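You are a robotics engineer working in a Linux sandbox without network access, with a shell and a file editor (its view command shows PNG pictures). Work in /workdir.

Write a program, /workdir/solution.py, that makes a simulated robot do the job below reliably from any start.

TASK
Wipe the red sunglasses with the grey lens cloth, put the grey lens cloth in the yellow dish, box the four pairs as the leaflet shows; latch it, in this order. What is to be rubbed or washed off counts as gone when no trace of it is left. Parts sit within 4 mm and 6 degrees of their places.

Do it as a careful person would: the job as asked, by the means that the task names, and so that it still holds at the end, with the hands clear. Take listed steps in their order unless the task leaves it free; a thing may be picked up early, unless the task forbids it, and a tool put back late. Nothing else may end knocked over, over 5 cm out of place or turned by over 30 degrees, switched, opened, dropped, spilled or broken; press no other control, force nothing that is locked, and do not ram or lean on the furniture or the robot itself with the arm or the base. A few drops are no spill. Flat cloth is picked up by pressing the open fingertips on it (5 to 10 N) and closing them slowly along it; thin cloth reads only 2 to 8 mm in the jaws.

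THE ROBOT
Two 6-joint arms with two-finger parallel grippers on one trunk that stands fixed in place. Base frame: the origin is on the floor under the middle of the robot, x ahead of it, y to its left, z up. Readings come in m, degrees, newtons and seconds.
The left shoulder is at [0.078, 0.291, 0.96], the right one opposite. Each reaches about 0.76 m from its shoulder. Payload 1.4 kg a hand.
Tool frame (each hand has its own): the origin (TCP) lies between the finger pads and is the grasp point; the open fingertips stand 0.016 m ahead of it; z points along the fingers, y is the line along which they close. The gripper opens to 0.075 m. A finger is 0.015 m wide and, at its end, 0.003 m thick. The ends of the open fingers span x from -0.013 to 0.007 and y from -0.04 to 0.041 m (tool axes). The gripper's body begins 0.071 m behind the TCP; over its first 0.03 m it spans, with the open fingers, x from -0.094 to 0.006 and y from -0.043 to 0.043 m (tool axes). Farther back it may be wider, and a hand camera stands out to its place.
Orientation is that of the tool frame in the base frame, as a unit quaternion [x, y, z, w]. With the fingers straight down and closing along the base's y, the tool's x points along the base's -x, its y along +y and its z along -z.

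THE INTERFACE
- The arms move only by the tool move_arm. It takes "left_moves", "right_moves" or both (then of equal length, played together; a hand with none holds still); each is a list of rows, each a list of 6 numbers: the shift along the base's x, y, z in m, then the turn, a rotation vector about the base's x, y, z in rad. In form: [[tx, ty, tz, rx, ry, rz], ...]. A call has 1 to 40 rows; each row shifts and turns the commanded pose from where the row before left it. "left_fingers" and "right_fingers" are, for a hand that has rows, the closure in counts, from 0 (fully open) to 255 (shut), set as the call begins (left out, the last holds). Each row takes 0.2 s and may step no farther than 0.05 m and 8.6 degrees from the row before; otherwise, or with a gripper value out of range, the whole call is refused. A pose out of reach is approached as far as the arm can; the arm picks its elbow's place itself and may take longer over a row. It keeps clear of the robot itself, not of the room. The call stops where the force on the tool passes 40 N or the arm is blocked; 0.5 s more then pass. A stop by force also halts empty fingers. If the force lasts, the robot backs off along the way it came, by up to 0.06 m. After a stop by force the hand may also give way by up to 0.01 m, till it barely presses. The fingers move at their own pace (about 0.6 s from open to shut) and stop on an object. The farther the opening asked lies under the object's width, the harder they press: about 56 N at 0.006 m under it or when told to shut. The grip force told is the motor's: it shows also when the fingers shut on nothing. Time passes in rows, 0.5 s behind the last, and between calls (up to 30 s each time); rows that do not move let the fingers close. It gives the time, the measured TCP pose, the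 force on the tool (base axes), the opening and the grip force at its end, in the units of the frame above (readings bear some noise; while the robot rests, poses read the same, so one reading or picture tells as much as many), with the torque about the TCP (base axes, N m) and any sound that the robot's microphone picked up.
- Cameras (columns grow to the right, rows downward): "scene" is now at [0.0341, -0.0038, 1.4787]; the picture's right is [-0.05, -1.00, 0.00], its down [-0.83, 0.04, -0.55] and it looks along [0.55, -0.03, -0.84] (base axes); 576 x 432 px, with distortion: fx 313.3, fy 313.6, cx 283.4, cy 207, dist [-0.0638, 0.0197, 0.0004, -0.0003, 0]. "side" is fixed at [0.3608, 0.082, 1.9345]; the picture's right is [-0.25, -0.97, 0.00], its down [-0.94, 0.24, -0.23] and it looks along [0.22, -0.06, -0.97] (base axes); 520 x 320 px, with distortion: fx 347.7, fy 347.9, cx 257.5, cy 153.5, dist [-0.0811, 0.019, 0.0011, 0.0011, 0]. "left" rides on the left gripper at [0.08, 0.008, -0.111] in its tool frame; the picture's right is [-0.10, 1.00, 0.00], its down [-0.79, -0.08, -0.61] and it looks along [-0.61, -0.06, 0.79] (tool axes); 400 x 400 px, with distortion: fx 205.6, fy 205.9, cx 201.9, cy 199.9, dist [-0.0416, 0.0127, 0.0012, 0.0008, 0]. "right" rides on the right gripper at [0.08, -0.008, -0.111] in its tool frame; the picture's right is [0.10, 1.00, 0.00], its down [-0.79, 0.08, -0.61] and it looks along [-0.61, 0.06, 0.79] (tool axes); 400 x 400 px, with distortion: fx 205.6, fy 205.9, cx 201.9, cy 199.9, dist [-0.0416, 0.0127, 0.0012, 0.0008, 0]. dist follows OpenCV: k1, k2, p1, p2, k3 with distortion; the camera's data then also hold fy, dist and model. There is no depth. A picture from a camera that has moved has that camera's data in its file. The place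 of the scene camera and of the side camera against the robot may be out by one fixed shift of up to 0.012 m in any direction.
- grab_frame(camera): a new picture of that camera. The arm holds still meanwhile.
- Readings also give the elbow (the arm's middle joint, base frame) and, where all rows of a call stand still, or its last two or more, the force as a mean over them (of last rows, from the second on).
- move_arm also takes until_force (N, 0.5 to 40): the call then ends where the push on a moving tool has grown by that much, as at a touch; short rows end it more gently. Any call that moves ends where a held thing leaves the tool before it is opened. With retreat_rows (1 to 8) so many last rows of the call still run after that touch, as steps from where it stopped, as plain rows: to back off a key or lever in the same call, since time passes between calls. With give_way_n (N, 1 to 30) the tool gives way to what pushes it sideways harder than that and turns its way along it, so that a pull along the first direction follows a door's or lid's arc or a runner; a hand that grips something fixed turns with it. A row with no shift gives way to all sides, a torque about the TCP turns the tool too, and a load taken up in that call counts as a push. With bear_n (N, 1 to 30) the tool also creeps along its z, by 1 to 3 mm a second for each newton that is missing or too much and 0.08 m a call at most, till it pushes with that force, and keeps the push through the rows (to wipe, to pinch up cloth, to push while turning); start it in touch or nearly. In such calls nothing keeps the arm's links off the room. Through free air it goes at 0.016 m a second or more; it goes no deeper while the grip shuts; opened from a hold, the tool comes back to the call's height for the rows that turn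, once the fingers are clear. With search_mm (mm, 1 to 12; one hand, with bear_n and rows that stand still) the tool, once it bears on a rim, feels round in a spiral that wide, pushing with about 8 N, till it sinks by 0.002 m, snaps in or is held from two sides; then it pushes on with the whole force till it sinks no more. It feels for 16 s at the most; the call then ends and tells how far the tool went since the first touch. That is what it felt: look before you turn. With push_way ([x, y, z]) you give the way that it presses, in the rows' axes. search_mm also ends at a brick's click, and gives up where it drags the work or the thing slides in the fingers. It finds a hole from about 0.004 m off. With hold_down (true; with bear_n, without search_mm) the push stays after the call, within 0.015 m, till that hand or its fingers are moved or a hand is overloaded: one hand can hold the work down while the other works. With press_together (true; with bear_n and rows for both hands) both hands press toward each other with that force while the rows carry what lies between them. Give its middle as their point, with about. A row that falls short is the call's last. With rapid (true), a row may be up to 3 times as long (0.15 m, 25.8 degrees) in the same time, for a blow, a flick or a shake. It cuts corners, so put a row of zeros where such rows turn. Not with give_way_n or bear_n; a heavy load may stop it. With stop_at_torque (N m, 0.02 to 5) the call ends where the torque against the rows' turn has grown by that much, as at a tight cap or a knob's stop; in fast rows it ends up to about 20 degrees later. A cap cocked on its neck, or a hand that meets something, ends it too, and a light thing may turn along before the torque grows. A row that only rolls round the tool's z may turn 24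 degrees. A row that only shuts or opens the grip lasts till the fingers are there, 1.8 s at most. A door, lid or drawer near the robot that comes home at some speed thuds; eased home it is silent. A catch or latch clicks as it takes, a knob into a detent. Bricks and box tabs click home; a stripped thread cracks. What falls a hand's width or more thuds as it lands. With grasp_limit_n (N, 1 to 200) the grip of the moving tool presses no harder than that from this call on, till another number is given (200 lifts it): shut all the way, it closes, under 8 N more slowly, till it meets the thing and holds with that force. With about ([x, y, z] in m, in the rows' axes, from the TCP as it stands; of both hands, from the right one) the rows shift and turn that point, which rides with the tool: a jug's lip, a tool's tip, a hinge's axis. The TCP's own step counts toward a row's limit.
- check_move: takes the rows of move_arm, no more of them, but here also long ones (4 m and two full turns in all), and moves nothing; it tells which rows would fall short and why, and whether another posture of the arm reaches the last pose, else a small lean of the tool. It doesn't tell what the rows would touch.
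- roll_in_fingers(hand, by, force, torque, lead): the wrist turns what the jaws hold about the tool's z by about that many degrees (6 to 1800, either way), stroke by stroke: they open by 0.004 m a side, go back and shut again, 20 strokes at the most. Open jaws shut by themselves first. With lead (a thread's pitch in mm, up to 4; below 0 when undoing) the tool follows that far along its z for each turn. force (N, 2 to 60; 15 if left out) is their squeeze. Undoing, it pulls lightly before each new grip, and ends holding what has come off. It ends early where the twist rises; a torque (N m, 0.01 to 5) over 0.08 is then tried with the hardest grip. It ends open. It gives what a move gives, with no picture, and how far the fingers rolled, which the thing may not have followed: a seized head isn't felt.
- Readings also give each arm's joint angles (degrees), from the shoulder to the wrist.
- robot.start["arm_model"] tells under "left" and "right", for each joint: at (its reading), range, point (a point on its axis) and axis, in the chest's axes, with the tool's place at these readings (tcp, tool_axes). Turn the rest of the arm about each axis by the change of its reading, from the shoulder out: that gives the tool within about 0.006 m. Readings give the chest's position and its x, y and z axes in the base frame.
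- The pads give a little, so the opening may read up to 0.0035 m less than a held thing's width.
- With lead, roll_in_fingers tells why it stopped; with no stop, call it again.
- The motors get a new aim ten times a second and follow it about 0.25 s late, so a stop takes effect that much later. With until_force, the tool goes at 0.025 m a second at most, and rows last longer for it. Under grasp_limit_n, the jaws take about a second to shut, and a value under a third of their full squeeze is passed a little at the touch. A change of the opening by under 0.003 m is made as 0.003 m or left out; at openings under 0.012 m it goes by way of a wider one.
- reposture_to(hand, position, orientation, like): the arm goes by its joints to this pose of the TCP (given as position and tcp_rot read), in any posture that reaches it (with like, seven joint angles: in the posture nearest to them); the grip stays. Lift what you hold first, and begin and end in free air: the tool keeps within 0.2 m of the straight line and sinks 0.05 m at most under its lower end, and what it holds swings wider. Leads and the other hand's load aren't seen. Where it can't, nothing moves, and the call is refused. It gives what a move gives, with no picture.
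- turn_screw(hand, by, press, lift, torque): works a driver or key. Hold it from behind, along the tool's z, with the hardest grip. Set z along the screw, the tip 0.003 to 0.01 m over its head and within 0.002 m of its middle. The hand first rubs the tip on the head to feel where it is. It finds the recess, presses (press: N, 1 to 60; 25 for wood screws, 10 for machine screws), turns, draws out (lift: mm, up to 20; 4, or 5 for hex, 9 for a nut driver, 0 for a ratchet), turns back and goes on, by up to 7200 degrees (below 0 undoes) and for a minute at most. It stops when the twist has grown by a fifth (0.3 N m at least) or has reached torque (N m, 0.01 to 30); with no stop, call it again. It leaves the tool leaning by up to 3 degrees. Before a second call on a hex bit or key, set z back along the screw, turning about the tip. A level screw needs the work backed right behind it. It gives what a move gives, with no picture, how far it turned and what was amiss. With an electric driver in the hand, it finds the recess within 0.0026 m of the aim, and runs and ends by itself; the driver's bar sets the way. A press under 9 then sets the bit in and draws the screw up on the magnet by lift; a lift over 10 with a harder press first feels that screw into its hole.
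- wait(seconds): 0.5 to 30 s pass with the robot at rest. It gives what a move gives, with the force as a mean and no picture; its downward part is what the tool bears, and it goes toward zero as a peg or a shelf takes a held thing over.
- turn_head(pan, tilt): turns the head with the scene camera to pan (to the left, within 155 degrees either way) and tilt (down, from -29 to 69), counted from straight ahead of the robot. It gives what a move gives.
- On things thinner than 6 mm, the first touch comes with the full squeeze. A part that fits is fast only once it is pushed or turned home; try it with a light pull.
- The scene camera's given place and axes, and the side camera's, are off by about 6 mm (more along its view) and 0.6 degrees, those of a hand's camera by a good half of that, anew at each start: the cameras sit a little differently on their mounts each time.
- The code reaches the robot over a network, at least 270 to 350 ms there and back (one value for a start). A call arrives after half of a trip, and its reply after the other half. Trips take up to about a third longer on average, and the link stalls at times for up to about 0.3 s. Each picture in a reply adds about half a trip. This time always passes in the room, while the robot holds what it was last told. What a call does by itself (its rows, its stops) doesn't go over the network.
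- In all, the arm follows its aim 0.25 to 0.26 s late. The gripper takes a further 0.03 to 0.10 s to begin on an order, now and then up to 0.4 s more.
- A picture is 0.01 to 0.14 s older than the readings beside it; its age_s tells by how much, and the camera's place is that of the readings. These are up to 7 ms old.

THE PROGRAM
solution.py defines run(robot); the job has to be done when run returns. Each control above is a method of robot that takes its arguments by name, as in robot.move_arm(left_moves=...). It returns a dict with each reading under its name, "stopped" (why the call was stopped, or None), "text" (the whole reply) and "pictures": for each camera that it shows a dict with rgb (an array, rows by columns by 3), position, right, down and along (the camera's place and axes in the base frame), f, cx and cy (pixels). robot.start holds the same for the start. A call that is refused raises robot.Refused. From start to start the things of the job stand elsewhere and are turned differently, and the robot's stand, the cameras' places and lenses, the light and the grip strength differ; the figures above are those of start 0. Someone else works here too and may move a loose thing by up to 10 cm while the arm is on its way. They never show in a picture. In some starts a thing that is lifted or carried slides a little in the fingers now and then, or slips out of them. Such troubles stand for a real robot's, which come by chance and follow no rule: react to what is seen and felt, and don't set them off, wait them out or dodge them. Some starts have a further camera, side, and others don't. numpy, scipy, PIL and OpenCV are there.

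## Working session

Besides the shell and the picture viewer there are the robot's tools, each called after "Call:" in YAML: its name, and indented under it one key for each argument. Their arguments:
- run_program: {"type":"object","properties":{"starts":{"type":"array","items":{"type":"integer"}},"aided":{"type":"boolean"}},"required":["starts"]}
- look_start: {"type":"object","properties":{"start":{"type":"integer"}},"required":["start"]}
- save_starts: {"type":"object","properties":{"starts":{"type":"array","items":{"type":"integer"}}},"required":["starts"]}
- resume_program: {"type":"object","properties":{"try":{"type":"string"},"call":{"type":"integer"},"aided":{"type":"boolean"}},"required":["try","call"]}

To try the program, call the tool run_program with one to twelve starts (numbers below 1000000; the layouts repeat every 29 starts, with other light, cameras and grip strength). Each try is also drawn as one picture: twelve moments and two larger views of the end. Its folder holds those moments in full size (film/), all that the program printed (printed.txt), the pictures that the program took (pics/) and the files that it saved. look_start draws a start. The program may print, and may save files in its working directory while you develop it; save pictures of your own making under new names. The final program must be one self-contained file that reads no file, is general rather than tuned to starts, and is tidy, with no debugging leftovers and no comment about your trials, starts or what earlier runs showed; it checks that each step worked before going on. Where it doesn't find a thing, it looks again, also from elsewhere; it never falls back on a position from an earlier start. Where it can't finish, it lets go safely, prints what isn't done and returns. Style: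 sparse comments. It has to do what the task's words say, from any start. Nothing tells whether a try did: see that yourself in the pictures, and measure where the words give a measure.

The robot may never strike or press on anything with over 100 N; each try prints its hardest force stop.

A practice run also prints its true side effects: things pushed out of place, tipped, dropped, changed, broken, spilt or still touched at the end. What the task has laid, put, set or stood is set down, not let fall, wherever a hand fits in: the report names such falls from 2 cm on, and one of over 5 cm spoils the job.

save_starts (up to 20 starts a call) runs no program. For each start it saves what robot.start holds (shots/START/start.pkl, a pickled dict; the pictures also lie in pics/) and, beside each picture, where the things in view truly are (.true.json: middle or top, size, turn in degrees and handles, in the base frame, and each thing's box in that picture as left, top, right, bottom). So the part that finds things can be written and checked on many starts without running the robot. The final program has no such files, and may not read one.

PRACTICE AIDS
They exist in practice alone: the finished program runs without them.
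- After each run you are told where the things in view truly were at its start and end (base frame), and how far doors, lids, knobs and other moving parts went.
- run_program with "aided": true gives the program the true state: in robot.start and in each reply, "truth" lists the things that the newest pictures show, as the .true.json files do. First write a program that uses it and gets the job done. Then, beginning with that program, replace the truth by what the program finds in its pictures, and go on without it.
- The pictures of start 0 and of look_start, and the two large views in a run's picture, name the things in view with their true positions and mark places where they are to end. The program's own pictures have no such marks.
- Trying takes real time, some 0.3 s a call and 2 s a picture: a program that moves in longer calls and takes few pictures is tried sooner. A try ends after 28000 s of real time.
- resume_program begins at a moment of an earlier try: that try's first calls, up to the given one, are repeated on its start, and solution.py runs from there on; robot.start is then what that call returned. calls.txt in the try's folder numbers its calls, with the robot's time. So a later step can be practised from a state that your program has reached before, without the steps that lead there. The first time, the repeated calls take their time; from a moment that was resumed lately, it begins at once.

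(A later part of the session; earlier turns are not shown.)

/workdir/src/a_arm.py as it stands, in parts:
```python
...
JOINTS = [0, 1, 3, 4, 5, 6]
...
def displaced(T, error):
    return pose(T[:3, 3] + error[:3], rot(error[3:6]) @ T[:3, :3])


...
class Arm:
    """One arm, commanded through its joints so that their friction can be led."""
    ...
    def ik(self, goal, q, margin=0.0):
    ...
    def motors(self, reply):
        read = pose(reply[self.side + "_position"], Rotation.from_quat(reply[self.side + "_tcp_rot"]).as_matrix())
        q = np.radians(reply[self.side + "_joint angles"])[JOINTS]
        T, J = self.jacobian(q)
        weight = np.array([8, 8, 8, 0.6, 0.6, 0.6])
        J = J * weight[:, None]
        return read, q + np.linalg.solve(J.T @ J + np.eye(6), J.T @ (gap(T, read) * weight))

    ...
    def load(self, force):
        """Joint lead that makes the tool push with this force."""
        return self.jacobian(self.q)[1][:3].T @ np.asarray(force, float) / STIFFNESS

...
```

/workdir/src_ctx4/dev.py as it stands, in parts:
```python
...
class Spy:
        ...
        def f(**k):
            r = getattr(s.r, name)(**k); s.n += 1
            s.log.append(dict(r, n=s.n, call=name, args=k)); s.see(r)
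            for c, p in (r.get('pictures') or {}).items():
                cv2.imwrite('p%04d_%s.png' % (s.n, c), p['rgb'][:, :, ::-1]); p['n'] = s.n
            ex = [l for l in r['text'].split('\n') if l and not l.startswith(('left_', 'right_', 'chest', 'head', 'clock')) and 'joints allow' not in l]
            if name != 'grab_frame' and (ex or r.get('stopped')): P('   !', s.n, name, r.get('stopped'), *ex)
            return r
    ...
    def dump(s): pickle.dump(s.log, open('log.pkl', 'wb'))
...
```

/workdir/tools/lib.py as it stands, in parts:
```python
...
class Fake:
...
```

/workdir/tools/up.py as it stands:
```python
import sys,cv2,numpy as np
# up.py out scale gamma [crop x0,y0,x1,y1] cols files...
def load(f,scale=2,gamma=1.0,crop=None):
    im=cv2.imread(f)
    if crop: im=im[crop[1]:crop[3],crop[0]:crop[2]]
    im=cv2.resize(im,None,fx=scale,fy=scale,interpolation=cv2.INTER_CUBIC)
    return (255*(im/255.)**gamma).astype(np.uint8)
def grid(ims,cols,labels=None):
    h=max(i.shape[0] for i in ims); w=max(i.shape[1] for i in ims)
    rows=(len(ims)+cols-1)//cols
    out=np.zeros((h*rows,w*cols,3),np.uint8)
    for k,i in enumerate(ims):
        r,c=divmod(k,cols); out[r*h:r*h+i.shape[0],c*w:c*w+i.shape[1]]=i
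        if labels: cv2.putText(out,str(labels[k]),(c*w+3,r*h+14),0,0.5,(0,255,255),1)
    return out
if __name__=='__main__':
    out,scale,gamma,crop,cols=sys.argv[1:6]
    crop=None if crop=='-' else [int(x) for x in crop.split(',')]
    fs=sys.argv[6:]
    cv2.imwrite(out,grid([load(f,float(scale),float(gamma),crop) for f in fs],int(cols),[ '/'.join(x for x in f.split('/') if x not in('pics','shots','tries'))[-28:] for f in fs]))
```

```bash
cd /workdir && cat tools/lib.py; ls tools; grep -E "creep|home|down|grasp err|off" runs/044_start9/out.txt | sed -n 1,90p | cut -c1-170
```

```text
import sys,pickle,json,glob
sys.path.insert(0,'/workdir/tools')
for _f in sorted(glob.glob('/workdir/src/?_*.py')): exec(compile(open(_f).read(),_f,'exec'))
from up import grid
np.set_printoptions(precision=4,suppress=True,linewidth=200)
def mm(v): return (np.asarray(v)*1000).round(1)
def fmt(e): return '%s mm %s deg'%(mm(e[:3]),np.degrees(e[3:6]).round(2))
class Fake:
    def __init__(s,start):
        s.start=start
        if 'arm_model' not in start: s.start=dict(start,arm_model=pickle.load(open('/workdir/shots/0/start.pkl','rb'))['arm_model'])
def frames(run):
    log=pickle.load(open(f'/workdir/runs/{run}/log.pkl','rb')); last=None; truth={}
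    for e in log:
        if 'left_position' in e: last=e
        for t in e.get('truth') or []: truth[t['name']]=dict(t,n=e['n'])
        for c,p in (e.get('pictures') or {}).items():
            yield dict(n=e['n'],cam=c,pic=p,read=last,start=log[0],truth=dict(truth))
def canvas(rgb,s=2,g=0.7):
    im=cv2.resize(np.clip(rgb,0,255).astype(np.uint8)[:,:,::-1],None,fx=s,fy=s,interpolation=cv2.INTER_CUBIC)
    return (255*(im/255.)**g).astype(np.uint8)
def dots(im,uv,s=2,col=(0,255,0),r=0):
    for u,v in np.reshape(uv,(-1,2)):
        if np.isfinite(u+v) and abs(u)+abs(v)<1e4: cv2.circle(im,(int((u+.5)*s),int((v+.5)*s)),r,col,-1)
class U(pickle.Unpickler):
    def persistent_load(s,n): return globals()[n]
def state(path): return U(open('/workdir/runs/'+path,'rb')).load()[1]
boxcal.py
boxcal2.py
boxcal3.py
calls.py
cam.py
clasp.py
ed.py
findtest.py
fine.py
fingercal.py
foldik.py
free.py
gl0.py
glfit.py
heldtrue.py
jerr.py
kf.py
kin.py
kincal.py
lag.py
lagfit.py
layers.py
leaf0.py
leaf1.py
leaf2.py
leaf3.py
leaf4.py
lib.py
lidik.py
meet.py
meet2.py
plot.py
prints.py
reach.py
replay.py
scenetest.py
seat.py
t.py
truths.py
up.py
      creep [ 0.    2.2  -0.   -1.04 -0.5  -0.62] [-0.1  -0.19  0.   -0.08  0.09 -0.27] [ 1.2 -0.9  0.7  0.2  0.2  0.3]
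      creep [ 0.    4.23  0.   -2.3  -0.34 -0.41] [ 0.08 -0.35  0.08 -0.41  0.37  0.19] [ 2.2 -0.7  1.1  0.2  0.9  0.5]
      creep [ 0.    0.36  0.    0.   -0.22  0.66] [ 0.   -0.15  0.   -0.01  0.09 -0.06] [ 1.2 -0.2  0.4  0.2  1.3  0.1]
grasp err [ 1.2 -0.2  0.7] mm [0.3 1.9 0.1] deg
   home [ 1.8  5.8  5.2  0.5 -1.4  0.1]
      creep [-0.47  0.91  0.    0.42  0.    0.  ] [-0.06  0.19  0.    0.52  0.    0.  ] [-2.9 -1.9 -1.6 -0.1 -0.1 -0.2]
      creep [ 0.   -0.19 -0.   -0.53 -0.15  0.  ] [ 0.   -0.05 -0.05 -0.46  0.17 -0.01] [ 2.4  0.4  0.7  0.2 -0.9 -0.2]
      creep [ 0.    0.    0.    0.57 -0.16  0.  ] [ 0.    0.   -0.01  0.13  0.08  0.  ] [-0.7 -0.7  0.2  0.1 -0.5 -0.2]
   home [-0.7 -0.7  0.2  0.1 -0.5 -0.2]
      creep [ 0.    3.27 -0.   -2.3  -0.19 -0.3 ] [ 0.    0.31  0.12 -0.45  0.08 -0.06] [ 0.5 -0.2 -1.7 -0.1 -0.   0. ]
   home [ 0.7 -0.3 -1.7 -0.1 -0.  -0. ]
      creep [ 0.   -0.29  0.    0.    0.    1.09] [ 0.    0.34 -0.02  0.03  0.   -0.21] [-0.4 -0.3 -2.  -0.   0.4 -0.5]
      creep [ 0.   -0.33  0.    0.    0.    0.18] [ 0.    0.32 -0.    0.    0.   -0.16] [-0.4 -0.3 -2.  -0.   0.4 -0.5]
      creep [ 0.   -0.32  0.    0.    0.    0.16] [ 0.    0.32  0.    0.    0.   -0.16] [-0.4 -0.3 -2.  -0.   0.4 -0.5]
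      creep [ 0.   -0.32  0.    0.    0.    0.16] [ 0.    0.32  0.    0.    0.   -0.16] [-0.4 -0.3 -2.  -0.   0.4 -0.5]
      creep [ 0.   -0.32  0.    0.    0.    0.16] [ 0.    0.32  0.    0.    0.   -0.16] [-0.4 -0.3 -2.  -0.   0.4 -0.5]
   home [-0.2 -0.3 -1.9 -0.   0.4 -0.5]
      creep [ 0.   -0.31  0.    0.    0.    0.22] [ 0.   -0.07  0.    0.    0.   -0.11] [ 0.8  0.2  0.1  0.1  0.1 -0.6]
   home [ 0.9  0.2  0.2  0.1  0.1 -0.6]
      creep [ 0.    0.5  -0.    0.   -0.16 -0.93] [ 0.07 -0.19  0.   -0.09  0.06  0.31] [ 0.6  0.8  1.  -0.   0.1 -0.1]
down [0.6 0.8 1.7] TRUE(0) [57.  0. 31.] yaw 0.0 tilt 13 folds [83.5, 88.5]
      creep [ 0.    0.    0.   -1.96  1.22 -0.58] [ 0.    0.    0.   -0.82  0.09  0.16] [ 3.2  1.2  0.6  0.  -0.2 -0.1]
      creep [ 0.   -3.14  0.    3.   -0.61  0.  ] [-0.09 -0.5  -0.11 -0.32 -0.1  -0.  ] [ 3.   0.8  3.4  0.7 -0.4  0.1]
   off [ 2.  -0.9  0.6] [ 0.1 -0.3 -0.3]
      creep [ 0.    0.95  0.   -1.66  0.31  0.46] [ 0.    0.16  0.07 -0.22  0.01  0.34] [-0.2  0.  -0.7  0.1  0.2  0.2]
      creep [ 0.    3.71  0.   -2.33  0.   -0.86] [ 0.    0.15  0.08 -0.48  0.   -0.23] [ 1.4  0.  -0.7 -0.1  0.8 -0.5]
      creep [ 0.   -0.2   0.    0.39  0.    0.25] [ 0.07  0.33 -0.03  0.02  0.    0.13] [-0.7 -0.8 -1.  -0.2  1.2 -0.3]
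grasp err [-0.7 -0.8 -1.6] mm [-0.2  1.7 -0.5] deg
   home [-1.1 -2.5  1.3  0.2 -1.  -0.1]
      creep [-0.67  0.33  0.    0.   -1.13  0.  ] [ 0.1   0.61 -0.29 -0.01  0.12 -0.02] [-0.9 -0.3 -2.6 -0.2 -0.2  0. ]
      creep [ 0.   -0.46 -0.    0.    0.26  0.84] [ 0.    0.6  -0.2   0.08 -0.   -0.01] [-1.   0.4 -2.9  0.  -0.1  0.6]
      creep [ 0.   -0.48  0.    0.    0.    0.15] [ 0.02  0.47 -0.07 -0.23  0.    0.38] [-0.5 -0.5 -2.5 -0.1 -0.   1. ]
      creep [ 0.   -0.5   0.    0.57  0.   -1.15] [ 0.    0.51 -0.    0.42  0.    0.12] [-3.2  2.1 -3.   0.3  0.1  0.3]
      creep [ 0.   -0.5   0.   -0.45  0.    0.  ] [ 0.    0.46  0.01 -0.09  0.    0.03] [-1.1  0.6 -2.5  0.1 -0.1  0.3]
   home [-0.6  1.  -2.5  0.1 -0.2  0.4]
      creep [ 0.   -0.41  0.    0.   -0.22  0.  ] [ 0.    0.42  0.01  0.   -0.01  0.  ] [-1.2  0.4 -2.5 -0.  -0.1  0.3]
      creep [ 0.   -0.43  0.    0.    0.    0.  ] [ 0.    0.42  0.01  0.    0.   -0.  ] [-1.3  0.4 -2.5 -0.1 -0.   0.4]
      creep [ 0.   -0.43  0.    0.    0.    0.  ] [0.   0.43 0.   0.   0.   0.  ] [-1.3  0.4 -2.5 -0.1 -0.   0.4]
      creep [ 0.   -0.43  0.    0.    0.    0.  ] [0.   0.43 0.   0.   0.   0.  ] [-1.3  0.4 -2.5 -0.1 -0.   0.4]
      creep [ 0.   -0.43  0.    0.    0.    0.  ] [0.   0.43 0.   0.   0.   0.  ] [-1.3  0.4 -2.5 -0.1 -0.   0.4]
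   home [-1.1  0.4 -2.5 -0.1 -0.1  0.4]
      creep [ 0.   -0.43  0.    0.    0.    0.18] [ 0.    0.42  0.    0.    0.   -0.2 ] [-1.   0.4 -2.5 -0.1 -0.1  0.4]
      creep [ 0.   -0.42  0.    0.    0.    0.2 ] [ 0.    0.42  0.    0.    0.   -0.2 ] [-1.   0.4 -2.5 -0.1 -0.1  0.4]
      creep [ 0.   -0.42  0.    0.    0.    0.2 ] [ 0.    0.42  0.    0.    0.   -0.2 ] [-1.   0.4 -2.5 -0.1 -0.1  0.4]
      creep [ 0.   -0.42  0.    0.    0.    0.2 ] [ 0.    0.42  0.    0.    0.   -0.2 ] [-1.   0.4 -2.5 -0.1 -0.1  0.4]
      creep [ 0.   -0.42  0.    0.    0.    0.2 ] [ 0.    0.42  0.    0.    0.   -0.2 ] [-1.   0.4 -2.5 -0.1 -0.1  0.4]
   home [-1.1  0.4 -2.5 -0.1 -0.1  0.4]
      creep [ 0.   -0.42  0.    0.    0.    0.18] [ 0.    0.43  0.    0.    0.   -0.17] [-1.1  0.4 -2.5 -0.1 -0.1  0.4]
      creep [ 0.   -0.43  0.    0.    0.    0.17] [ 0.    0.43  0.    0.    0.   -0.17] [-1.1  0.4 -2.5 -0.1 -0.1  0.4]
      creep [ 0.   -0.43  0.    0.    0.    0.17] [ 0.    0.43  0.    0.    0.   -0.17] [-1.1  0.4 -2.5 -0.1 -0.1  0.4]
      creep [ 0.   -0.43  0.    0.    0.    0.17] [ 0.    0.42  0.    0.    0.   -0.17] [-1.1  0.4 -2.4 -0.1 -0.1  0.4]
      creep [ 0.   -0.42  0.    0.    0.    0.17] [ 0.    0.42  0.    0.    0.   -0.17] [-1.1  0.4 -2.4 -0.1 -0.1  0.4]
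      creep [ 0.    2.49 -0.   -1.83  0.   -0.47] [ 0.    0.26  0.34  0.24  0.03 -0.42] [-2.4  2.5 -2.6  0.6  0.5 -0.1]
   home [-2.7  2.  -2.6  0.6  0.5 -0.2]
      creep [ 0.   -0.44  0.   -0.39  0.    0.  ] [ 0.    0.53  0.06 -0.43  0.    0.  ] [-0.   0.1 -3.   0.3  0.1 -0.1]
      creep [ 0.   -0.56  0.    0.38  0.    0.  ] [ 0.    0.56 -0.04  0.13 -0.02 -0.1 ] [-1.8  1.3 -3.   0.5  0.3 -0.2]
      creep [ 0.   -0.57  0.    0.    0.   -0.14] [ 0.    0.58 -0.08  0.02  0.   -0.06] [-1.3  1.2 -2.9  0.5  0.2 -0.3]
      creep [ 0.   -0.53  0.    0.    0.    0.16] [ 0.    0.43 -0.01  0.    0.   -0.07] [-1.1  0.9 -2.3  0.4  0.2 -0.3]
      creep [ 0.   -0.42  0.    0.    0.    0.  ] [ 0.    0.39 -0.11  0.7   0.    0.  ] [-3.3  2.4 -2.1  0.6  0.5 -0.3]
   home [-3.2  2.4 -2.   0.6  0.5 -0.3]
      creep [ 0.   -0.31  0.   -0.67  0.    0.28] [ 0.    0.32 -0.    0.26  0.   -0.18] [-1.6  1.4 -1.9  0.5  0.2 -0.2]
      creep [ 0.   -0.39  0.    0.    0.   -0.41] [ 0.    0.4  -0.01  0.05  0.   -0.38] [-1.   1.3 -1.9  0.4  0.1 -0.7]
      creep [ 0.   -0.4   0.    0.    0.    0.29] [ 0.    0.43 -0.06  0.03  0.   -0.22] [-1.   1.3 -1.9  0.4  0.  -0.7]
      creep [ 0.   -0.4   0.    0.    0.    0.25] [ 0.    0.39  0.    0.01  0.   -0.26] [-1.   1.3 -1.9  0.4  0.  -0.7]
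      creep [ 0.   -0.4  -0.    0.    0.    0.24] [ 0.    0.4  -0.    0.    0.   -0.24] [-1.   1.3 -1.9  0.4  0.  -0.7]
   home [-0.9  1.2 -1.9  0.4  0.  -0.6]
      creep [ 0.   -0.38  0.    0.    0.    0.26] [ 0.    0.38  0.    0.    0.   -0.26] [-0.9  1.2 -1.9  0.4  0.  -0.6]
      creep [ 0.   -0.38  0.    0.    0.    0.26] [ 0.    0.38  0.    0.    0.   -0.26] [-0.9  1.2 -1.9  0.4  0.  -0.6]
      creep [ 0.   -0.38  0.    0.    0.    0.26] [ 0.    0.38  0.    0.    0.   -0.26] [-0.9  1.2 -1.9  0.4  0.  -0.6]
      creep [ 0.   -0.38  0.    0.    0.    0.26] [ 0.    0.38  0.    0.    0.   -0.26] [-0.9  1.2 -1.9  0.4  0.  -0.6]
      creep [ 0.   -0.38  0.    0.    0.    0.26] [ 0.    0.38  0.    0.    0.   -0.26] [-0.9  1.2 -1.9  0.4  0.  -0.6]
   home [-0.9  1.2 -1.8  0.4  0.  -0.6]
      creep [ 0.   -0.38  0.    0.    0.    0.26] [ 0.    0.38  0.    0.    0.   -0.26] [-0.9  1.2 -1.8  0.4  0.  -0.6]
      creep [ 0.   -0.38  0.    0.    0.    0.26] [ 0.    0.37 -0.    0.    0.   -0.26] [-0.9  1.2 -1.8  0.4  0.  -0.6]
      creep [ 0.   -0.37  0.    0.    0.    0.26] [ 0.    0.37  0.    0.    0.   -0.26] [-0.9  1.2 -1.8  0.4  0.  -0.6]
      creep [ 0.   -0.37  0.    0.    0.    0.26] [ 0.    0.37  0.    0.    0.   -0.26] [-0.9  1.2 -1.8  0.4  0.  -0.6]
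      creep [ 0.   -0.37  0.    0.    0.    0.26] [ 0.    0.37  0.    0.    0.   -0.26] [-0.9  1.2 -1.8  0.4  0.  -0.6]
      creep [ 0.   -0.    0.   -0.42  0.    0.69] [ 0.   -0.    0.03 -0.26  0.    0.03] [ 0.9 -0.5  0.9  0.2 -0.  -0.2]
down [ 0.9 -0.5  1.4] TRUE(0) [13. -2. 31.] yaw -1.0 tilt 5 folds [83.3, 88.5]
      creep [ 0.   -2.84  0.    1.7   0.24  0.39] [ 0.   -0.19  0.48  0.49 -0.04 -0.21] [-3.8  2.  -0.6 -0.  -0.3  0.1]
   off [ 1.8 -1.6  0.8] [-0.1 -1.3 -0.7]
      creep [ 0.5   1.18  0.    0.    0.   -1.51] [ 0.28  0.02  0.01  0.    0.   -0.2 ] [0.6 1.8 0.3 0.6 0.9 0.7]
      creep [ 0.    3.81 -0.   -2.66  0.52  1.07] [ 0.    0.16  0.07 -0.29 -0.05  0.02] [ 0.7 -0.  -0.5  0.5  1.9  0. ]
grasp err [ 0.7 -0.  -0.8] mm [0.7 2.8 0. ] deg
   home [-2.4  2.7  2.9  0.  -1.2  1.1]
      creep [-0.5   0.69  0.   -0.77  0.    1.55] [ 0.28  0.06  0.   -0.05  0.    0.16] [-1.7  2.  -0.4 -0.  -0.7 -0.1]
      creep [-0.29  0.    0.    0.    0.    0.  ] [0.25 0.   0.   0.   0.   0.02] [-1.6  1.7 -0.4 -0.1 -0.6 -0.2]
      creep [-0.25  0.    0.    0.    0.    0.  ] [0.25 0.   0.   0.   0.   0.  ] [-1.6  1.7 -0.4 -0.1 -0.6 -0.2]
      creep [-0.25  0.    0.    0.    0.    0.  ] [0.25 0.   0.   0.   0.   0.  ] [-1.6  1.7 -0.4 -0.1 -0.6 -0.2]
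      creep [-0.25  0.    0.    0.    0.    0.  ] [0.25 0.   0.   0.   0.   0.  ] [-1.6  1.7 -0.4 -0.1 -0.6 -0.2]
```

```bash
cd /workdir && cat > tools/fric.py <<'EOF'
from lib import *
def series(run):
    log=pickle.load(open(f'/workdir/runs/{run}/log.pkl','rb'))
    rob=Fake(log[0]); out={}
    for side in ('left','right'):
        arm=Arm(rob,side); cmd=arm.command; qc=arm.q_command; rows=[]
        for e in log[1:]:
            if e['call']!='move_arm': continue
            mv=e['args'].get(side+'_moves')
            if mv is None: continue
            for r in mv:
                cmd=displaced(cmd,np.array(r)); qc=arm.ik(cmd,qc)[0]
            q=arm.motors(e)[1]
            rows.append(dict(n=e['n'],q=q,c=qc,rows=len(mv),t=e['clock'],w=e[side+'_grip_width'],F=np.array(e[side+'_contact_force']),M=np.array(e[side+'_torque']),raw=np.radians(e[side+'_joint angles'])[JOINTS],still=sum(1 for r in mv if not any(r))))
        out[side]=rows
    return out
if __name__=='__main__':
    import os
    for run in sys.argv[1:]:
        pickle.dump(series(run),open(f'/workdir/runs/{run}/series.pkl','wb'))
EOF
cd tools && time python3 fric.py 044_start0 044_start7 044_start8 044_start9 044_start10 044_start11 && python3 - <<'EOF'
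import pickle,numpy as np
np.set_printoptions(precision=2,suppress=True,linewidth=200,floatmode='fixed',sign=' ')
S=pickle.load(open('/workdir/runs/044_start9/series.pkl','rb'))
for side in ('left','right'):
    print(side,len(S[side]))
R=S['right']
for a,b in list(zip(R,R[1:]))[:95]:
    d=np.degrees(b['q']-a['q'])
    if np.abs(d).max()<0.02: continue
    print('%3d r%2d/%d'%(b['n'],b['rows'],b['still']),' | '.join('%6.1f %5.2f %5.2f'%(np.degrees(b['q'][j]),np.clip(d[j],-9.99,9.99),np.degrees(b['c'][j]-b['q'][j])) for j in (0,1,3,5)))
EOF
```

```text
left 351
right 104
 10 r17/5   25.0  9.99  0.78 |   31.2  9.99  1.10 |   42.2 -9.99 -2.19 |    4.3  9.99 -0.48
 12 r16/5   27.0  1.98  0.66 |   42.2  9.99  1.61 |   46.3  4.12  1.64 |  -60.7 -9.99 -0.85
 14 r20/5   -4.5 -9.99  0.04 |   31.3 -9.99  0.84 |   64.1  9.99  0.58 |   -5.0  9.99  1.11
 17 r 9/5    7.8  9.99  0.11 |   46.8  9.99  1.58 |   67.7  3.61  1.07 |    6.2  9.99  0.88
 19 r19/4    0.5 -7.33 -0.07 |   25.3 -9.99  1.37 |   46.0 -9.99 -1.66 |  -90.2 -9.99 -0.60
 21 r 3/2    0.5  0.04  0.23 |   27.3  2.02  1.34 |   44.9 -1.12 -1.54 |  -91.1 -0.89 -0.55
 22 r 4/2    0.7  0.15 -0.02 |   31.2  3.88  1.52 |   42.2 -2.71 -1.21 |  -91.3 -0.22 -1.01
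 23 r 3/2    0.7 -0.02  0.08 |   31.4  0.21  1.32 |   42.2 -0.01 -0.86 |  -90.6  0.72  0.95
 24 r 6/6    0.6 -0.02  0.11 |   31.6  0.15  1.16 |   42.2  0.05 -0.91 |  -90.6  0.01  0.94
 25 r 8/4    0.6 -0.04  0.15 |   25.1 -6.53 -1.54 |   54.2  9.99  1.47 |  -91.0 -0.42 -0.57
 27 r23/5   34.5  9.99  0.84 |  -19.5 -9.99  0.54 |  -21.7 -9.99 -1.99 |  -86.4  4.61 -0.88
 40 r10/0   24.6 -9.96 -0.58 |  -10.6  8.92  1.31 |   41.1  9.99  2.85 |  -82.3  4.11  0.65
 41 r14/5    4.4 -9.99 -0.56 |   34.4  9.99  1.11 |   66.9  9.99  1.40 |  -85.9 -3.59  0.77
 43 r13/5   24.9  9.99 -0.54 |   46.4  9.99  0.89 |   36.9 -9.99 -1.40 |  -63.7  9.99  0.52
 46 r 4/2   24.4 -0.52 -0.33 |   47.5  1.10  1.28 |   38.0  1.04  1.10 |  -63.8 -0.10  0.07
 47 r 3/2   24.5  0.12  0.12 |   47.0 -0.50 -2.10 |   36.9 -1.09 -1.18 |  -63.8 -0.01  0.08
 48 r 3/2   24.6  0.09  0.04 |   47.1  0.05 -1.46 |   37.7  0.80  1.49 |  -63.8  0.02  0.05
 50 r 4/2   24.5 -0.08  0.11 |   50.9  3.79  1.17 |   34.8 -2.85 -1.18 |  -64.2 -0.41 -0.78
 52 r 3/2   24.5 -0.05  0.17 |   50.7 -0.22 -2.50 |   34.9  0.07 -0.96 |  -63.2  1.00  0.93
 53 r 3/2   24.5  0.04  0.12 |   50.7 -0.01 -2.48 |   34.9  0.00 -0.93 |  -63.2  0.01  0.88
 58 r 3/2   24.6  0.04  0.08 |   50.3 -0.38 -2.09 |   34.9 -0.01 -0.92 |  -63.1  0.10  0.83
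 60 r 3/2   24.7  0.15 -0.06 |   50.8  0.57  1.67 |   34.8 -0.12 -0.80 |  -63.8 -0.74 -1.15
 61 r 4/4   24.7  0.01 -0.07 |   50.8  0.00  1.66 |   34.8  0.01 -0.81 |  -64.1 -0.26 -0.89
 62 r 5/2   24.7 -0.05  0.06 |   50.8 -0.07  0.81 |   32.0 -2.79 -0.80 |  -64.5 -0.41 -1.00
 63 r 4/2   24.5 -0.16  0.22 |   46.9 -3.83 -1.64 |   34.8  2.78  1.95 |  -64.5 -0.00 -0.09
 64 r 3/0   27.6  3.06  0.80 |   31.2 -9.99 -1.16 |   34.6 -0.17  0.70 |  -62.1  2.41  1.46
 65 r16/5   30.8  3.22  0.52 |   45.1  9.99  1.89 |   47.7  9.99  1.41 |   13.8  9.99  0.99
 67 r15/4  -13.1 -9.99  0.53 |    0.8 -9.99 -1.67 |   73.1  9.99  0.86 |  -13.6 -9.99 -0.35
 79 r24/5   13.7  9.99  0.67 |  -22.9 -9.99  0.47 |   35.1 -9.99 -1.66 |  -13.4  0.17  0.86
 81 r23/3   25.5  9.99  0.53 |    4.8  9.99  0.98 |    2.7 -9.99 -1.66 |   71.8  9.99  0.87
 82 r19/3   28.1  2.60  0.40 |  -14.3 -9.99 -0.82 |    0.2 -2.50 -0.44 |   31.3 -9.99 -1.13
 83 r19/5   13.7 -9.99 -0.46 |  -23.4 -9.04 -0.41 |   34.4  9.99  1.85 |  -13.4 -9.99 -0.93
 85 r12/3   40.1  9.99  0.75 |  -40.6 -9.99  0.56 |   27.3 -7.14 -1.54 |  -24.3 -9.99  0.96
 86 r12/3   33.3 -6.77 -0.56 |  -26.4  9.99  1.16 |   10.1 -9.99 -1.57 |   -7.0  9.99  0.82
 87 r13/5   13.4 -9.99 -0.33 |  -22.8  3.58  0.69 |   35.0  9.99  1.47 |  -13.3 -6.34  0.72
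 89 r 2/0   -2.2 -9.99 -0.69 |  -19.3  3.49  0.93 |   61.0  9.99  7.13 |  -33.7 -9.99 -5.68
 90 r24/4  -12.0 -9.77 -0.67 |    0.7  9.99  0.82 |   72.0  9.99 -0.90 |  -12.8  9.99  0.63
152 r13/5  -14.1 -2.09 -0.89 |   50.7  9.99  1.36 |   70.4 -1.52  1.44 |  -15.3 -2.48 -1.25
154 r19/4  -18.4 -4.30 -0.55 |   30.8 -9.99  1.03 |   52.9 -9.99 -1.26 | -109.8 -9.99 -1.06
156 r 3/2  -17.2  1.12  0.31 |   32.1  1.29  1.32 |   53.0  0.03 -0.54 | -111.5 -1.71 -1.09
157 r 4/2  -17.4 -0.18  0.03 |   36.0  3.97  1.20 |   50.0 -2.98 -0.96 | -110.3  1.21  0.75
158 r 6/6  -17.4  0.06 -0.04 |   36.0 -0.01  1.20 |   49.7 -0.31 -0.66 | -110.3 -0.02  0.77
159 r 8/4  -17.3  0.11 -0.14 |   30.3 -5.71 -1.69 |   62.0  9.99  1.27 | -110.3  0.02  0.75
161 r26/5   41.5  9.99  0.37 |  -19.4 -9.99  0.85 |  -20.0 -9.99 -1.78 |  -85.3  9.99 -1.12
174 r10/0   24.3 -9.99 -0.61 |   -9.6  9.84  0.74 |   41.1  9.99  3.17 |  -82.0  3.29 -1.66
175 r15/5   12.4 -9.99 -0.64 |   35.1  9.99  1.29 |   66.9  9.99  1.18 |  -76.7  5.29  0.60
177 r13/5   28.6  9.99 -0.93 |   43.8  8.64  0.58 |   51.9 -9.99 -1.54 |  -60.4  9.99 -0.24
180 r 3/2   28.4 -0.22 -0.90 |   44.5  0.75  1.25 |   51.1 -0.82 -1.39 |  -58.7  1.71  0.56
181 r 3/2   28.3 -0.04 -0.87 |   44.5 -0.04  0.61 |   51.1  0.02 -0.73 |  -58.7  0.02 -0.04
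186 r 4/2   28.6  0.23 -0.11 |   47.8  3.36  1.31 |   48.3 -2.79 -0.85 |  -59.4 -0.73 -1.10
188 r 3/2   28.6  0.03 -0.14 |   47.8 -0.03  0.60 |   49.4  1.16  1.19 |  -59.0  0.41  0.79
189 r 3/2   28.6 -0.00 -0.13 |   47.8 -0.00  0.61 |   48.9 -0.56 -1.51 |  -59.0 -0.01 -0.02
191 r 3/2   28.5 -0.04 -0.09 |   48.0  0.16  1.68 |   47.7 -1.22 -0.64 |  -59.0  0.02 -0.04
192 r 3/2   27.9 -0.68 -0.72 |   47.9 -0.09  0.67 |   48.6  0.89  2.15 |  -59.8 -0.81 -1.19
194 r 3/2   28.0  0.18 -0.05 |   47.9  0.03  0.64 |   48.8  0.24  1.89 |  -59.6  0.20  0.91
195 r 3/2   28.0  0.01 -0.06 |   47.9  0.01  0.63 |   48.8 -0.02  1.01 |  -59.0  0.57  1.02
197 r 3/2   28.0 -0.03 -0.03 |   48.0  0.05  1.77 |   48.7 -0.04  1.05 |  -60.3 -1.31 -0.97
198 r 3/2   28.1  0.07 -0.10 |   47.9 -0.04  0.61 |   48.8  0.05  0.98 |  -58.8  1.52  0.76
200 r 3/2   28.1  0.01 -0.11 |   47.9  0.01  1.78 |   48.7 -0.12  1.10 |  -59.9 -1.09 -1.24
201 r 3/2   28.0 -0.06 -0.05 |   47.9 -0.02  0.59 |   48.8  0.13  0.89 |  -58.8  1.09  1.01
203 r 3/2   28.0 -0.01 -0.04 |   48.0  0.10  1.69 |   48.7 -0.11  1.00 |  -60.1 -1.27 -1.02
204 r 4/4   28.0 -0.00 -0.04 |   47.9 -0.10  1.79 |   48.7  0.00  1.00 |  -60.0  0.06 -1.08
205 r 4/2   27.9 -0.08  0.05 |   43.9 -3.99 -1.43 |   51.0  2.31  0.82 |  -59.8  0.23  1.06
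206 r 2/0   28.0  0.08 -0.03 |   41.7 -2.22 -1.84 |   59.8  8.81  1.72 |  -59.7  0.09  1.07
207 r16/5   34.2  6.21  0.48 |   34.8 -6.87  1.44 |   40.8 -9.99  1.31 |   17.0  9.99  0.80
209 r18/4   27.0 -7.19 -0.49 |   46.9  9.99  1.26 |   55.3  9.99 -1.07 |  -60.8 -9.99 -0.80
211 r 4/2   27.2  0.17 -0.03 |   49.2  2.27  1.42 |   54.6 -0.72 -1.13 |  -60.7  0.11 -0.55
213 r 4/2   27.3  0.11 -0.14 |   49.1 -0.03  0.59 |   47.8 -6.78 -1.16 |  -60.1  0.60  0.59
214 r 6/6   27.2 -0.11 -0.03 |   49.2  0.02  0.57 |   47.7 -0.12 -1.04 |  -59.9  0.21  0.37
215 r 3/2   27.3  0.14 -0.16 |   48.6 -0.57 -2.35 |   48.3  0.65  1.53 |  -59.9 -0.00 -0.00
216 r 3/2   27.3 -0.03 -0.09 |   48.7  0.10 -1.23 |   49.4  1.10  0.99 |  -60.5 -0.59 -1.10
218 r 3/2   27.2 -0.11  0.02 |   48.6 -0.03 -1.20 |   48.7 -0.71 -1.25 |  -60.5 -0.01 -0.44
220 r 3/2   27.3  0.07 -0.05 |   48.8  0.16  1.72 |   48.5 -0.22 -0.36 |  -61.3 -0.82 -1.03
221 r 3/2   27.2 -0.04 -0.01 |   48.7 -0.08  0.62 |   48.5  0.07 -0.43 |  -60.0  1.28  0.91
223 r 3/2   27.8  0.61  0.68 |   48.5 -0.21 -2.22 |   48.6  0.04 -0.47 |  -60.1 -0.08  0.08
224 r 3/2   27.5 -0.32  0.11 |   48.2 -0.34 -1.83 |   48.5 -0.06 -0.41 |  -60.1  0.01  0.06
225 r 3/2   27.5 -0.01  0.06 |   48.2  0.06 -1.19 |   47.9 -0.63 -1.08 |  -60.1 -0.01  0.07
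226 r 3/2   27.6  0.07 -0.01 |   48.2  0.01 -1.20 |   47.9 -0.01 -0.57 |  -59.4  0.70  1.02
228 r 3/2   27.6 -0.02  0.01 |   48.6  0.40  1.55 |   47.8 -0.04 -0.53 |  -60.8 -1.40 -0.77
229 r 4/4   27.5 -0.02  0.03 |   48.6 -0.00  1.55 |   47.8  0.01 -0.53 |  -60.8 -0.00 -0.76
230 r 4/2   27.5 -0.06  0.10 |   45.5 -3.13 -2.31 |   50.1  2.25  0.68 |  -60.4  0.41  1.05
231 r 2/0   27.3 -0.21 -0.51 |   42.5 -2.97 -1.23 |   57.7  7.57  2.85 |  -60.6 -0.23 -1.10
232 r15/5   34.4  7.11  0.34 |   34.4 -8.18  1.87 |   40.6 -9.99  1.77 |   17.0  9.99  0.84
234 r14/4  -12.7 -9.99 -0.05 |    0.3 -9.99 -1.21 |   72.8  9.99  1.59 |  -13.1 -9.99 -1.02
246 r24/5   13.4  9.99  0.41 |  -21.4 -9.99  0.33 |   35.7 -9.99 -1.86 |  -14.7 -1.59  1.11
248 r23/3   25.0  9.99  0.43 |    8.7  9.99  1.50 |    2.5 -9.99 -1.94 |   71.7  9.99  1.21
249 r19/3   27.1  2.06  0.38 |   -9.5 -9.99 -0.87 |   -1.7 -4.21 -0.24 |   31.2 -9.99 -1.49
250 r18/5   13.3 -9.99 -0.69 |  -22.1 -9.99 -0.23 |   34.7  9.99  2.22 |  -14.4 -9.99 -1.21
252 r13/3   36.6  9.99 -0.01 |  -41.2 -9.99  0.72 |   27.5 -7.19 -1.52 |  -24.4 -9.99  0.80
real	0m11.060s
user	0m10.411s
sys	0m0.396s
```

```bash
cd /workdir/tools && python3 - <<'EOF'
import pickle,numpy as np
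np.set_printoptions(precision=2,suppress=True,linewidth=200,floatmode='fixed',sign=' ')
S=pickle.load(open('/workdir/runs/044_start9/series.pkl','rb'))
R=S['left']; k=0
for a,b in list(zip(R,R[1:])):
    d=np.degrees(b['q']-a['q'])
    if np.abs(d).max()<0.06 or b['n']<66: continue
    k+=1
    if k>62: break
    print('%3d r%2d/%d'%(b['n'],b['rows'],b['still']),' | '.join('%5.1f %5.2f %5.2f'%(np.degrees(b['q'][j]),np.clip(d[j],-9.99,9.99),np.degrees(b['c'][j]-b['q'][j])) for j in (1,2,3,4)))
EOF
```

```text
 68 r13/5  46.5  9.99  1.48 |  66.9 -9.99 -1.19 |  67.4 -5.03  1.19 |  87.5  0.02  1.09
 70 r20/4  30.1 -9.99  1.48 | 104.1  9.99 -0.14 |  52.8 -9.99 -0.40 |  57.6 -9.99 -1.16
 72 r 3/2  31.2  1.13  1.39 | 104.2  0.07 -0.22 |  50.9 -1.89 -0.76 |  58.1  0.50  0.93
 73 r 4/2  35.1  3.86  1.42 | 104.3  0.08 -0.30 |  48.1 -2.81 -0.50 |  58.1 -0.01  0.21
 74 r 3/2  35.0 -0.13 -1.89 | 104.2 -0.07 -0.22 |  48.6  0.50  1.77 |  58.1  0.00  0.21
 75 r 6/6  34.7 -0.27 -1.61 | 104.2  0.00 -0.23 |  49.0  0.38  1.39 |  58.1  0.04  0.17
 76 r 8/4  28.5 -6.19 -1.53 |  99.3 -4.89 -1.85 |  60.6  9.99  1.82 |  58.1 -0.05  0.22
 78 r24/5 -19.8 -9.99  0.62 | 136.0  9.99  0.93 | -18.4 -9.99 -1.87 |  27.3 -9.99 -1.28
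 91 r10/0  -9.7  9.99  1.13 | 116.0 -9.99 -2.10 |  43.4  9.99  3.28 |  37.5  9.99  0.92
 92 r12/5  36.6  9.99  2.33 |  79.9 -9.99 -3.59 |  59.3  9.99  2.62 |  56.5  9.99  0.91
 94 r12/5  62.7  9.99  0.34 |  43.7 -9.99  0.17 |  56.1 -3.18 -1.89 |  61.0  4.51 -1.25
 97 r 3/2  63.6  0.94  1.20 |  43.4 -0.29  0.27 |  56.1 -0.01 -0.69 |  60.0 -1.03 -1.46
 98 r 3/2  63.5 -0.13 -2.81 |  43.2 -0.20  0.18 |  56.2  0.12 -0.80 |  60.4  0.44  0.93
 99 r 3/2  63.5 -0.01 -2.69 |  43.1 -0.08  0.06 |  55.9 -0.26 -0.46 |  60.4 -0.03  0.22
100 r 3/2  63.5  0.00 -2.73 |  43.1 -0.01 -0.00 |  57.0  1.09  1.84 |  60.3 -0.06  0.28
101 r 3/2  63.4 -0.04 -2.68 |  43.2  0.05 -0.06 |  56.4 -0.64 -1.34 |  60.4  0.07  0.21
103 r 3/2  63.4  0.01 -2.64 |  43.2  0.01 -0.06 |  56.4  0.00 -0.69 |  60.0 -0.39 -1.33
104 r 3/2  63.4 -0.00 -2.64 |  43.2  0.01 -0.08 |  56.4  0.02 -0.71 |  60.1  0.06 -0.66
109 r 3/2  63.4 -0.00 -2.64 |  43.2 -0.01 -0.07 |  56.4 -0.01 -0.70 |  60.1  0.01 -0.67
120 r 5/2  66.4  3.01  1.55 |  43.5  0.35 -0.41 |  54.8 -1.60 -1.68 |  60.1  0.06 -0.72
122 r 3/2  66.3 -0.17 -2.75 |  43.6  0.06 -0.47 |  54.0 -0.82 -1.01 |  60.1 -0.03 -0.67
123 r 3/2  66.3 -0.01 -2.78 |  43.5 -0.09 -0.38 |  54.6  0.61  2.13 |  60.0 -0.09 -0.57
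124 r 3/2  66.3  0.01 -2.80 |  43.4 -0.08 -0.31 |  54.6  0.02  1.50 |  60.0  0.03 -0.61
125 r 3/2  66.2 -0.10 -2.65 |  43.4 -0.01 -0.30 |  54.6 -0.02  1.51 |  60.0 -0.03 -0.58
126 r 3/2  66.2 -0.03 -2.61 |  43.3 -0.11 -0.19 |  55.3  0.71  0.80 |  60.1  0.09 -0.67
128 r 3/2  66.2  0.01 -2.54 |  43.3 -0.00 -0.19 |  54.8 -0.51 -1.69 |  60.0 -0.05 -0.62
129 r 3/2  66.2  0.01 -2.62 |  43.3 -0.01 -0.18 |  54.9  0.08 -0.77 |  60.1  0.03 -0.65
130 r 3/2  66.2  0.03 -2.65 |  43.2 -0.06 -0.13 |  54.9  0.03 -0.75 |  60.1  0.01 -0.66
145 r 3/2  66.2 -0.00 -1.47 |  43.3  0.07 -0.19 |  54.2 -0.72 -1.18 |  60.1 -0.00 -0.66
146 r 4/4  66.2  0.04 -1.51 |  43.6  0.32 -0.51 |  53.5 -0.70 -0.48 |  60.1 -0.01 -0.65
147 r 4/2  63.2 -3.07 -2.04 |  44.1  0.45 -0.96 |  55.8  2.29  1.77 |  60.4  0.31  0.96
148 r 2/0  57.0 -6.12 -1.01 |  44.7  0.62 -2.55 |  60.2  4.38  3.12 |  60.4 -0.01  1.11
149 r16/5  53.0 -4.04  1.37 |  52.8  8.09 -0.41 |  49.5 -9.99  0.87 |  98.1  9.99  0.92
151 r18/4   1.1 -9.99 -1.32 | 106.6  9.99 -1.27 |  73.1  9.99  1.71 |  88.0 -9.99  0.71
162 r24/5 -14.1 -9.99 -0.91 |  92.8 -9.99  0.82 |  37.6 -9.99 -1.44 |  22.1 -9.99  0.64
164 r12/3 -32.0 -9.99  0.46 | 111.5  9.99  0.46 |  28.0 -9.63 -0.58 |  31.3  9.20  0.64
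165 r12/3 -17.3  9.99  0.59 | 114.6  3.01  1.46 |  10.3 -9.99 -2.01 |  32.3  1.01  0.71
166 r13/5 -14.1  3.14  0.68 |  93.4 -9.99 -1.61 |  36.9  9.99  2.45 |  21.6 -9.99  0.99
168 r23/3  18.4  9.99  1.07 |  81.9 -9.99 -1.22 |   9.5 -9.99 -1.67 |  31.2  9.58  1.16
169 r19/3  -0.3 -9.99 -1.49 | 103.8  9.99  1.27 |   4.9 -4.63 -0.91 |  31.7  0.54  0.75
170 r20/5 -13.7 -9.99 -1.43 |  93.2 -9.99  0.71 |  37.1  9.99  2.41 |  21.5 -9.99 -1.07
172 r 2/0 -11.3  2.39  2.17 |  82.0 -9.99 -2.65 |  62.3  9.99  9.12 |  13.2 -8.30 -3.03
173 r24/4   1.7  9.99  0.58 | 106.1  9.99  1.27 |  73.0  9.99 -1.38 |  87.7  9.99  1.01
235 r16/5  54.4  9.99  1.34 |  51.4 -9.99 -0.49 |  74.9  1.84  0.95 |  86.1 -1.59 -0.90
237 r20/4  27.9 -9.99  1.01 | 106.2  9.99  1.28 |  37.6 -9.99 -2.04 |  57.1 -9.99 -1.07
239 r 3/2  29.6  1.66  1.15 | 106.3  0.07  0.33 |  36.4 -1.24 -1.44 |  57.5  0.42  1.29
240 r 4/2  33.1  3.57  1.51 | 106.3  0.05  0.28 |  33.8 -2.61 -1.22 |  56.2 -1.27 -1.06
241 r 3/2  33.1 -0.09  0.67 | 106.4  0.08  0.20 |  33.7 -0.07 -0.73 |  58.2  2.01  0.95
243 r 8/4  26.5 -6.58 -1.72 | 101.1 -5.29 -1.54 |  45.8  9.99  1.81 |  58.2 -0.02  0.98
245 r22/5 -19.4 -9.99  0.06 | 138.0  9.99  1.05 | -21.0 -9.99 -1.59 |  28.1 -9.99 -1.07
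258 r10/0  -9.5  9.97  0.40 | 116.4 -9.99 -1.60 |  43.2  9.99  3.50 |  36.9  8.83  1.19
259 r12/5  36.3  9.99  0.99 |  77.7 -9.99 -0.67 |  61.1  9.99  1.07 |  57.8  9.99  0.99
261 r13/5  42.2  5.83  0.41 |  79.2  1.51  1.83 |  40.0 -9.99 -1.70 |  63.1  5.29 -1.33
264 r 4/2  43.0  0.84  1.13 |  79.3  0.06  0.31 |  39.9 -0.04 -0.81 |  61.8 -1.28 -1.34
266 r 5/2  46.3  3.34  1.19 |  79.4  0.10  0.21 |  37.2 -2.74 -1.26 |  61.8 -0.00 -0.64
268 r 3/2  46.4  0.06  1.18 |  79.4 -0.01  0.22 |  37.2  0.02 -0.88 |  61.8  0.01 -0.65
274 r 3/2  46.5  0.10  1.05 |  79.4 -0.00  0.22 |  37.2 -0.02 -0.86 |  62.3  0.50  0.84
275 r 3/2  46.5 -0.03  0.17 |  79.3 -0.07  0.29 |  37.2  0.06 -0.92 |  62.3 -0.04  0.31
277 r 3/2  46.5  0.04  1.48 |  79.4  0.08  0.21 |  37.2 -0.03 -0.87 |  61.9 -0.38 -1.47
278 r 3/2  46.5 -0.01  1.05 |  79.4 -0.01  0.21 |  37.2 -0.00 -0.86 |  61.9  0.00 -0.65
280 r 3/2  46.5 -0.00  1.06 |  79.4  0.01  0.21 |  37.2 -0.00 -0.86 |  61.9  0.00 -0.65
286 r 3/2  46.7  0.21  1.23 |  79.4 -0.01  0.22 |  37.2 -0.03 -0.83 |  61.9 -0.02 -0.63
```

```bash
cd /workdir/tools && cat plot.py; cat > fric2.py <<'EOF'
from lib import *
def series(run):
    log=pickle.load(open(f'/workdir/runs/{run}/log.pkl','rb'))
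    rob=Fake(log[0]); out={}
    for side in ('left','right'):
        arm=Arm(rob,side); cmd=arm.command; qc=arm.q_command; rows=[]; q0=arm.q
        for e in log[1:]:
            if e['call']!='move_arm': continue
            mv=e['args'].get(side+'_moves')
            if mv is None: continue
            path=[qc]
            for r in mv:
                if any(r): cmd=displaced(cmd,np.array(r)); qc=arm.ik(cmd,qc)[0]; path.append(qc)
            q=arm.motors(e)[1]
            rows.append(dict(n=e['n'],q=q,q0=q0,c=qc,path=np.array(path),rows=len(mv),t=e['clock'],w=e[side+'_grip_width'],F=np.array(e[side+'_contact_force']),M=np.array(e[side+'_torque']),still=sum(1 for r in mv if not any(r)))); q0=q
        out[side]=rows
    return out
for run in sys.argv[1:]: pickle.dump(series(run),open(f'/workdir/runs/{run}/series.pkl','wb'))
EOF
python3 fric2.py 044_start0 044_start7 044_start8 044_start9 044_start10 044_start11
cat > fric3.py <<'EOF'
import pickle,numpy as np,cv2,sys
j=int(sys.argv[1]); xj=int(sys.argv[2]); tiles=[]
for run in sys.argv[3:]:
    S=pickle.load(open(f'/workdir/runs/{run}/series.pkl','rb'))
    for side in S:
        im=np.full((260,440,3),255,np.uint8); xs=np.degrees([r['q'][xj] for r in S[side]]); lo,hi=xs.min()-3,xs.max()+3
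        for y in range(-4,5): cv2.line(im,(0,130-32*y),(440,130-32*y),(0,0,0) if y==0 else (220,220,220))
        for x in range(-180,180,20):
            u=int((x-lo)/(hi-lo)*440); cv2.line(im,(u,0),(u,260),(220,220,220)); cv2.putText(im,str(x),(u,255),0,.35,(0,0,0))
        for r in S[side]:
            if r['still']<2 or len(r['path'])<2: continue
            p=np.degrees(r['path'][:,j]); d=np.degrees(r['q'][j]-r['q0'][j])
            s=np.sign(p[-1]-p[-2]); k=len(p)-1
            while k>0 and (p[k]-p[k-1])*s>=0: k-=1
            run_=abs(p[-1]-p[k])
            ok=run_>4.5 or (k==0 and d*s>0.25)
            if not ok: continue
            cv2.circle(im,(int((np.degrees(r['q'][xj])-lo)/(hi-lo)*440),int(130-32*np.degrees(r['c'][j]-r['q'][j]))),3 if abs(d)>1.5 else 2,(0,0,255) if s>0 else (255,0,0),-1 if abs(d)>1.5 else 1)
        cv2.putText(im,run+' '+side,(5,14),0,.45,(0,0,0)); tiles.append(im)
while len(tiles)%3: tiles.append(tiles[0]*0)
cv2.imwrite('/tmp/f.png',np.vstack([np.hstack(tiles[i:i+3]) for i in range(0,len(tiles),3)]))
EOF
python3 fric3.py 2 2 044_start0 044_start7 044_start8 044_start9 044_start10 044_start11
```

```text
import numpy as np,cv2
COL=[(200,0,0),(0,0,220),(0,150,0),(0,150,200),(180,0,180),(90,90,90)]
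def plot(series,title='',size=(900,230),ylim=None,tick=None,line=True):
    im=np.full((size[1],size[0],3),255,np.uint8); xs=np.concatenate([s[0] for s in series]); ys=np.concatenate([s[1] for s in series])
    x0,x1=xs.min(),xs.max(); y0,y1=ylim or (ys.min(),ys.max()); tick=tick or 10**np.floor(np.log10((y1-y0)/2))
    f=lambda x,y:(int(40+(x-x0)/(x1-x0)*(size[0]-50)),int(size[1]-10-(y-y0)/(y1-y0)*(size[1]-20)))
    for t in np.arange(np.ceil(y0/tick),y1/tick+1e-9)*tick:
        cv2.line(im,f(x0,t),f(x1,t),(220,220,220)); cv2.putText(im,'%g'%round(t,4),(0,f(x0,t)[1]+4),0,.4,(0,0,0))
    for (x,y),c in zip(series,COL):
        p=[f(a,b) for a,b in zip(x,y)]
        if line: cv2.polylines(im,[np.array(p)],False,c)
        for q in p: cv2.circle(im,q,2,c,-1)
    cv2.putText(im,title,(50,14),0,.5,(0,0,0)); return im
```

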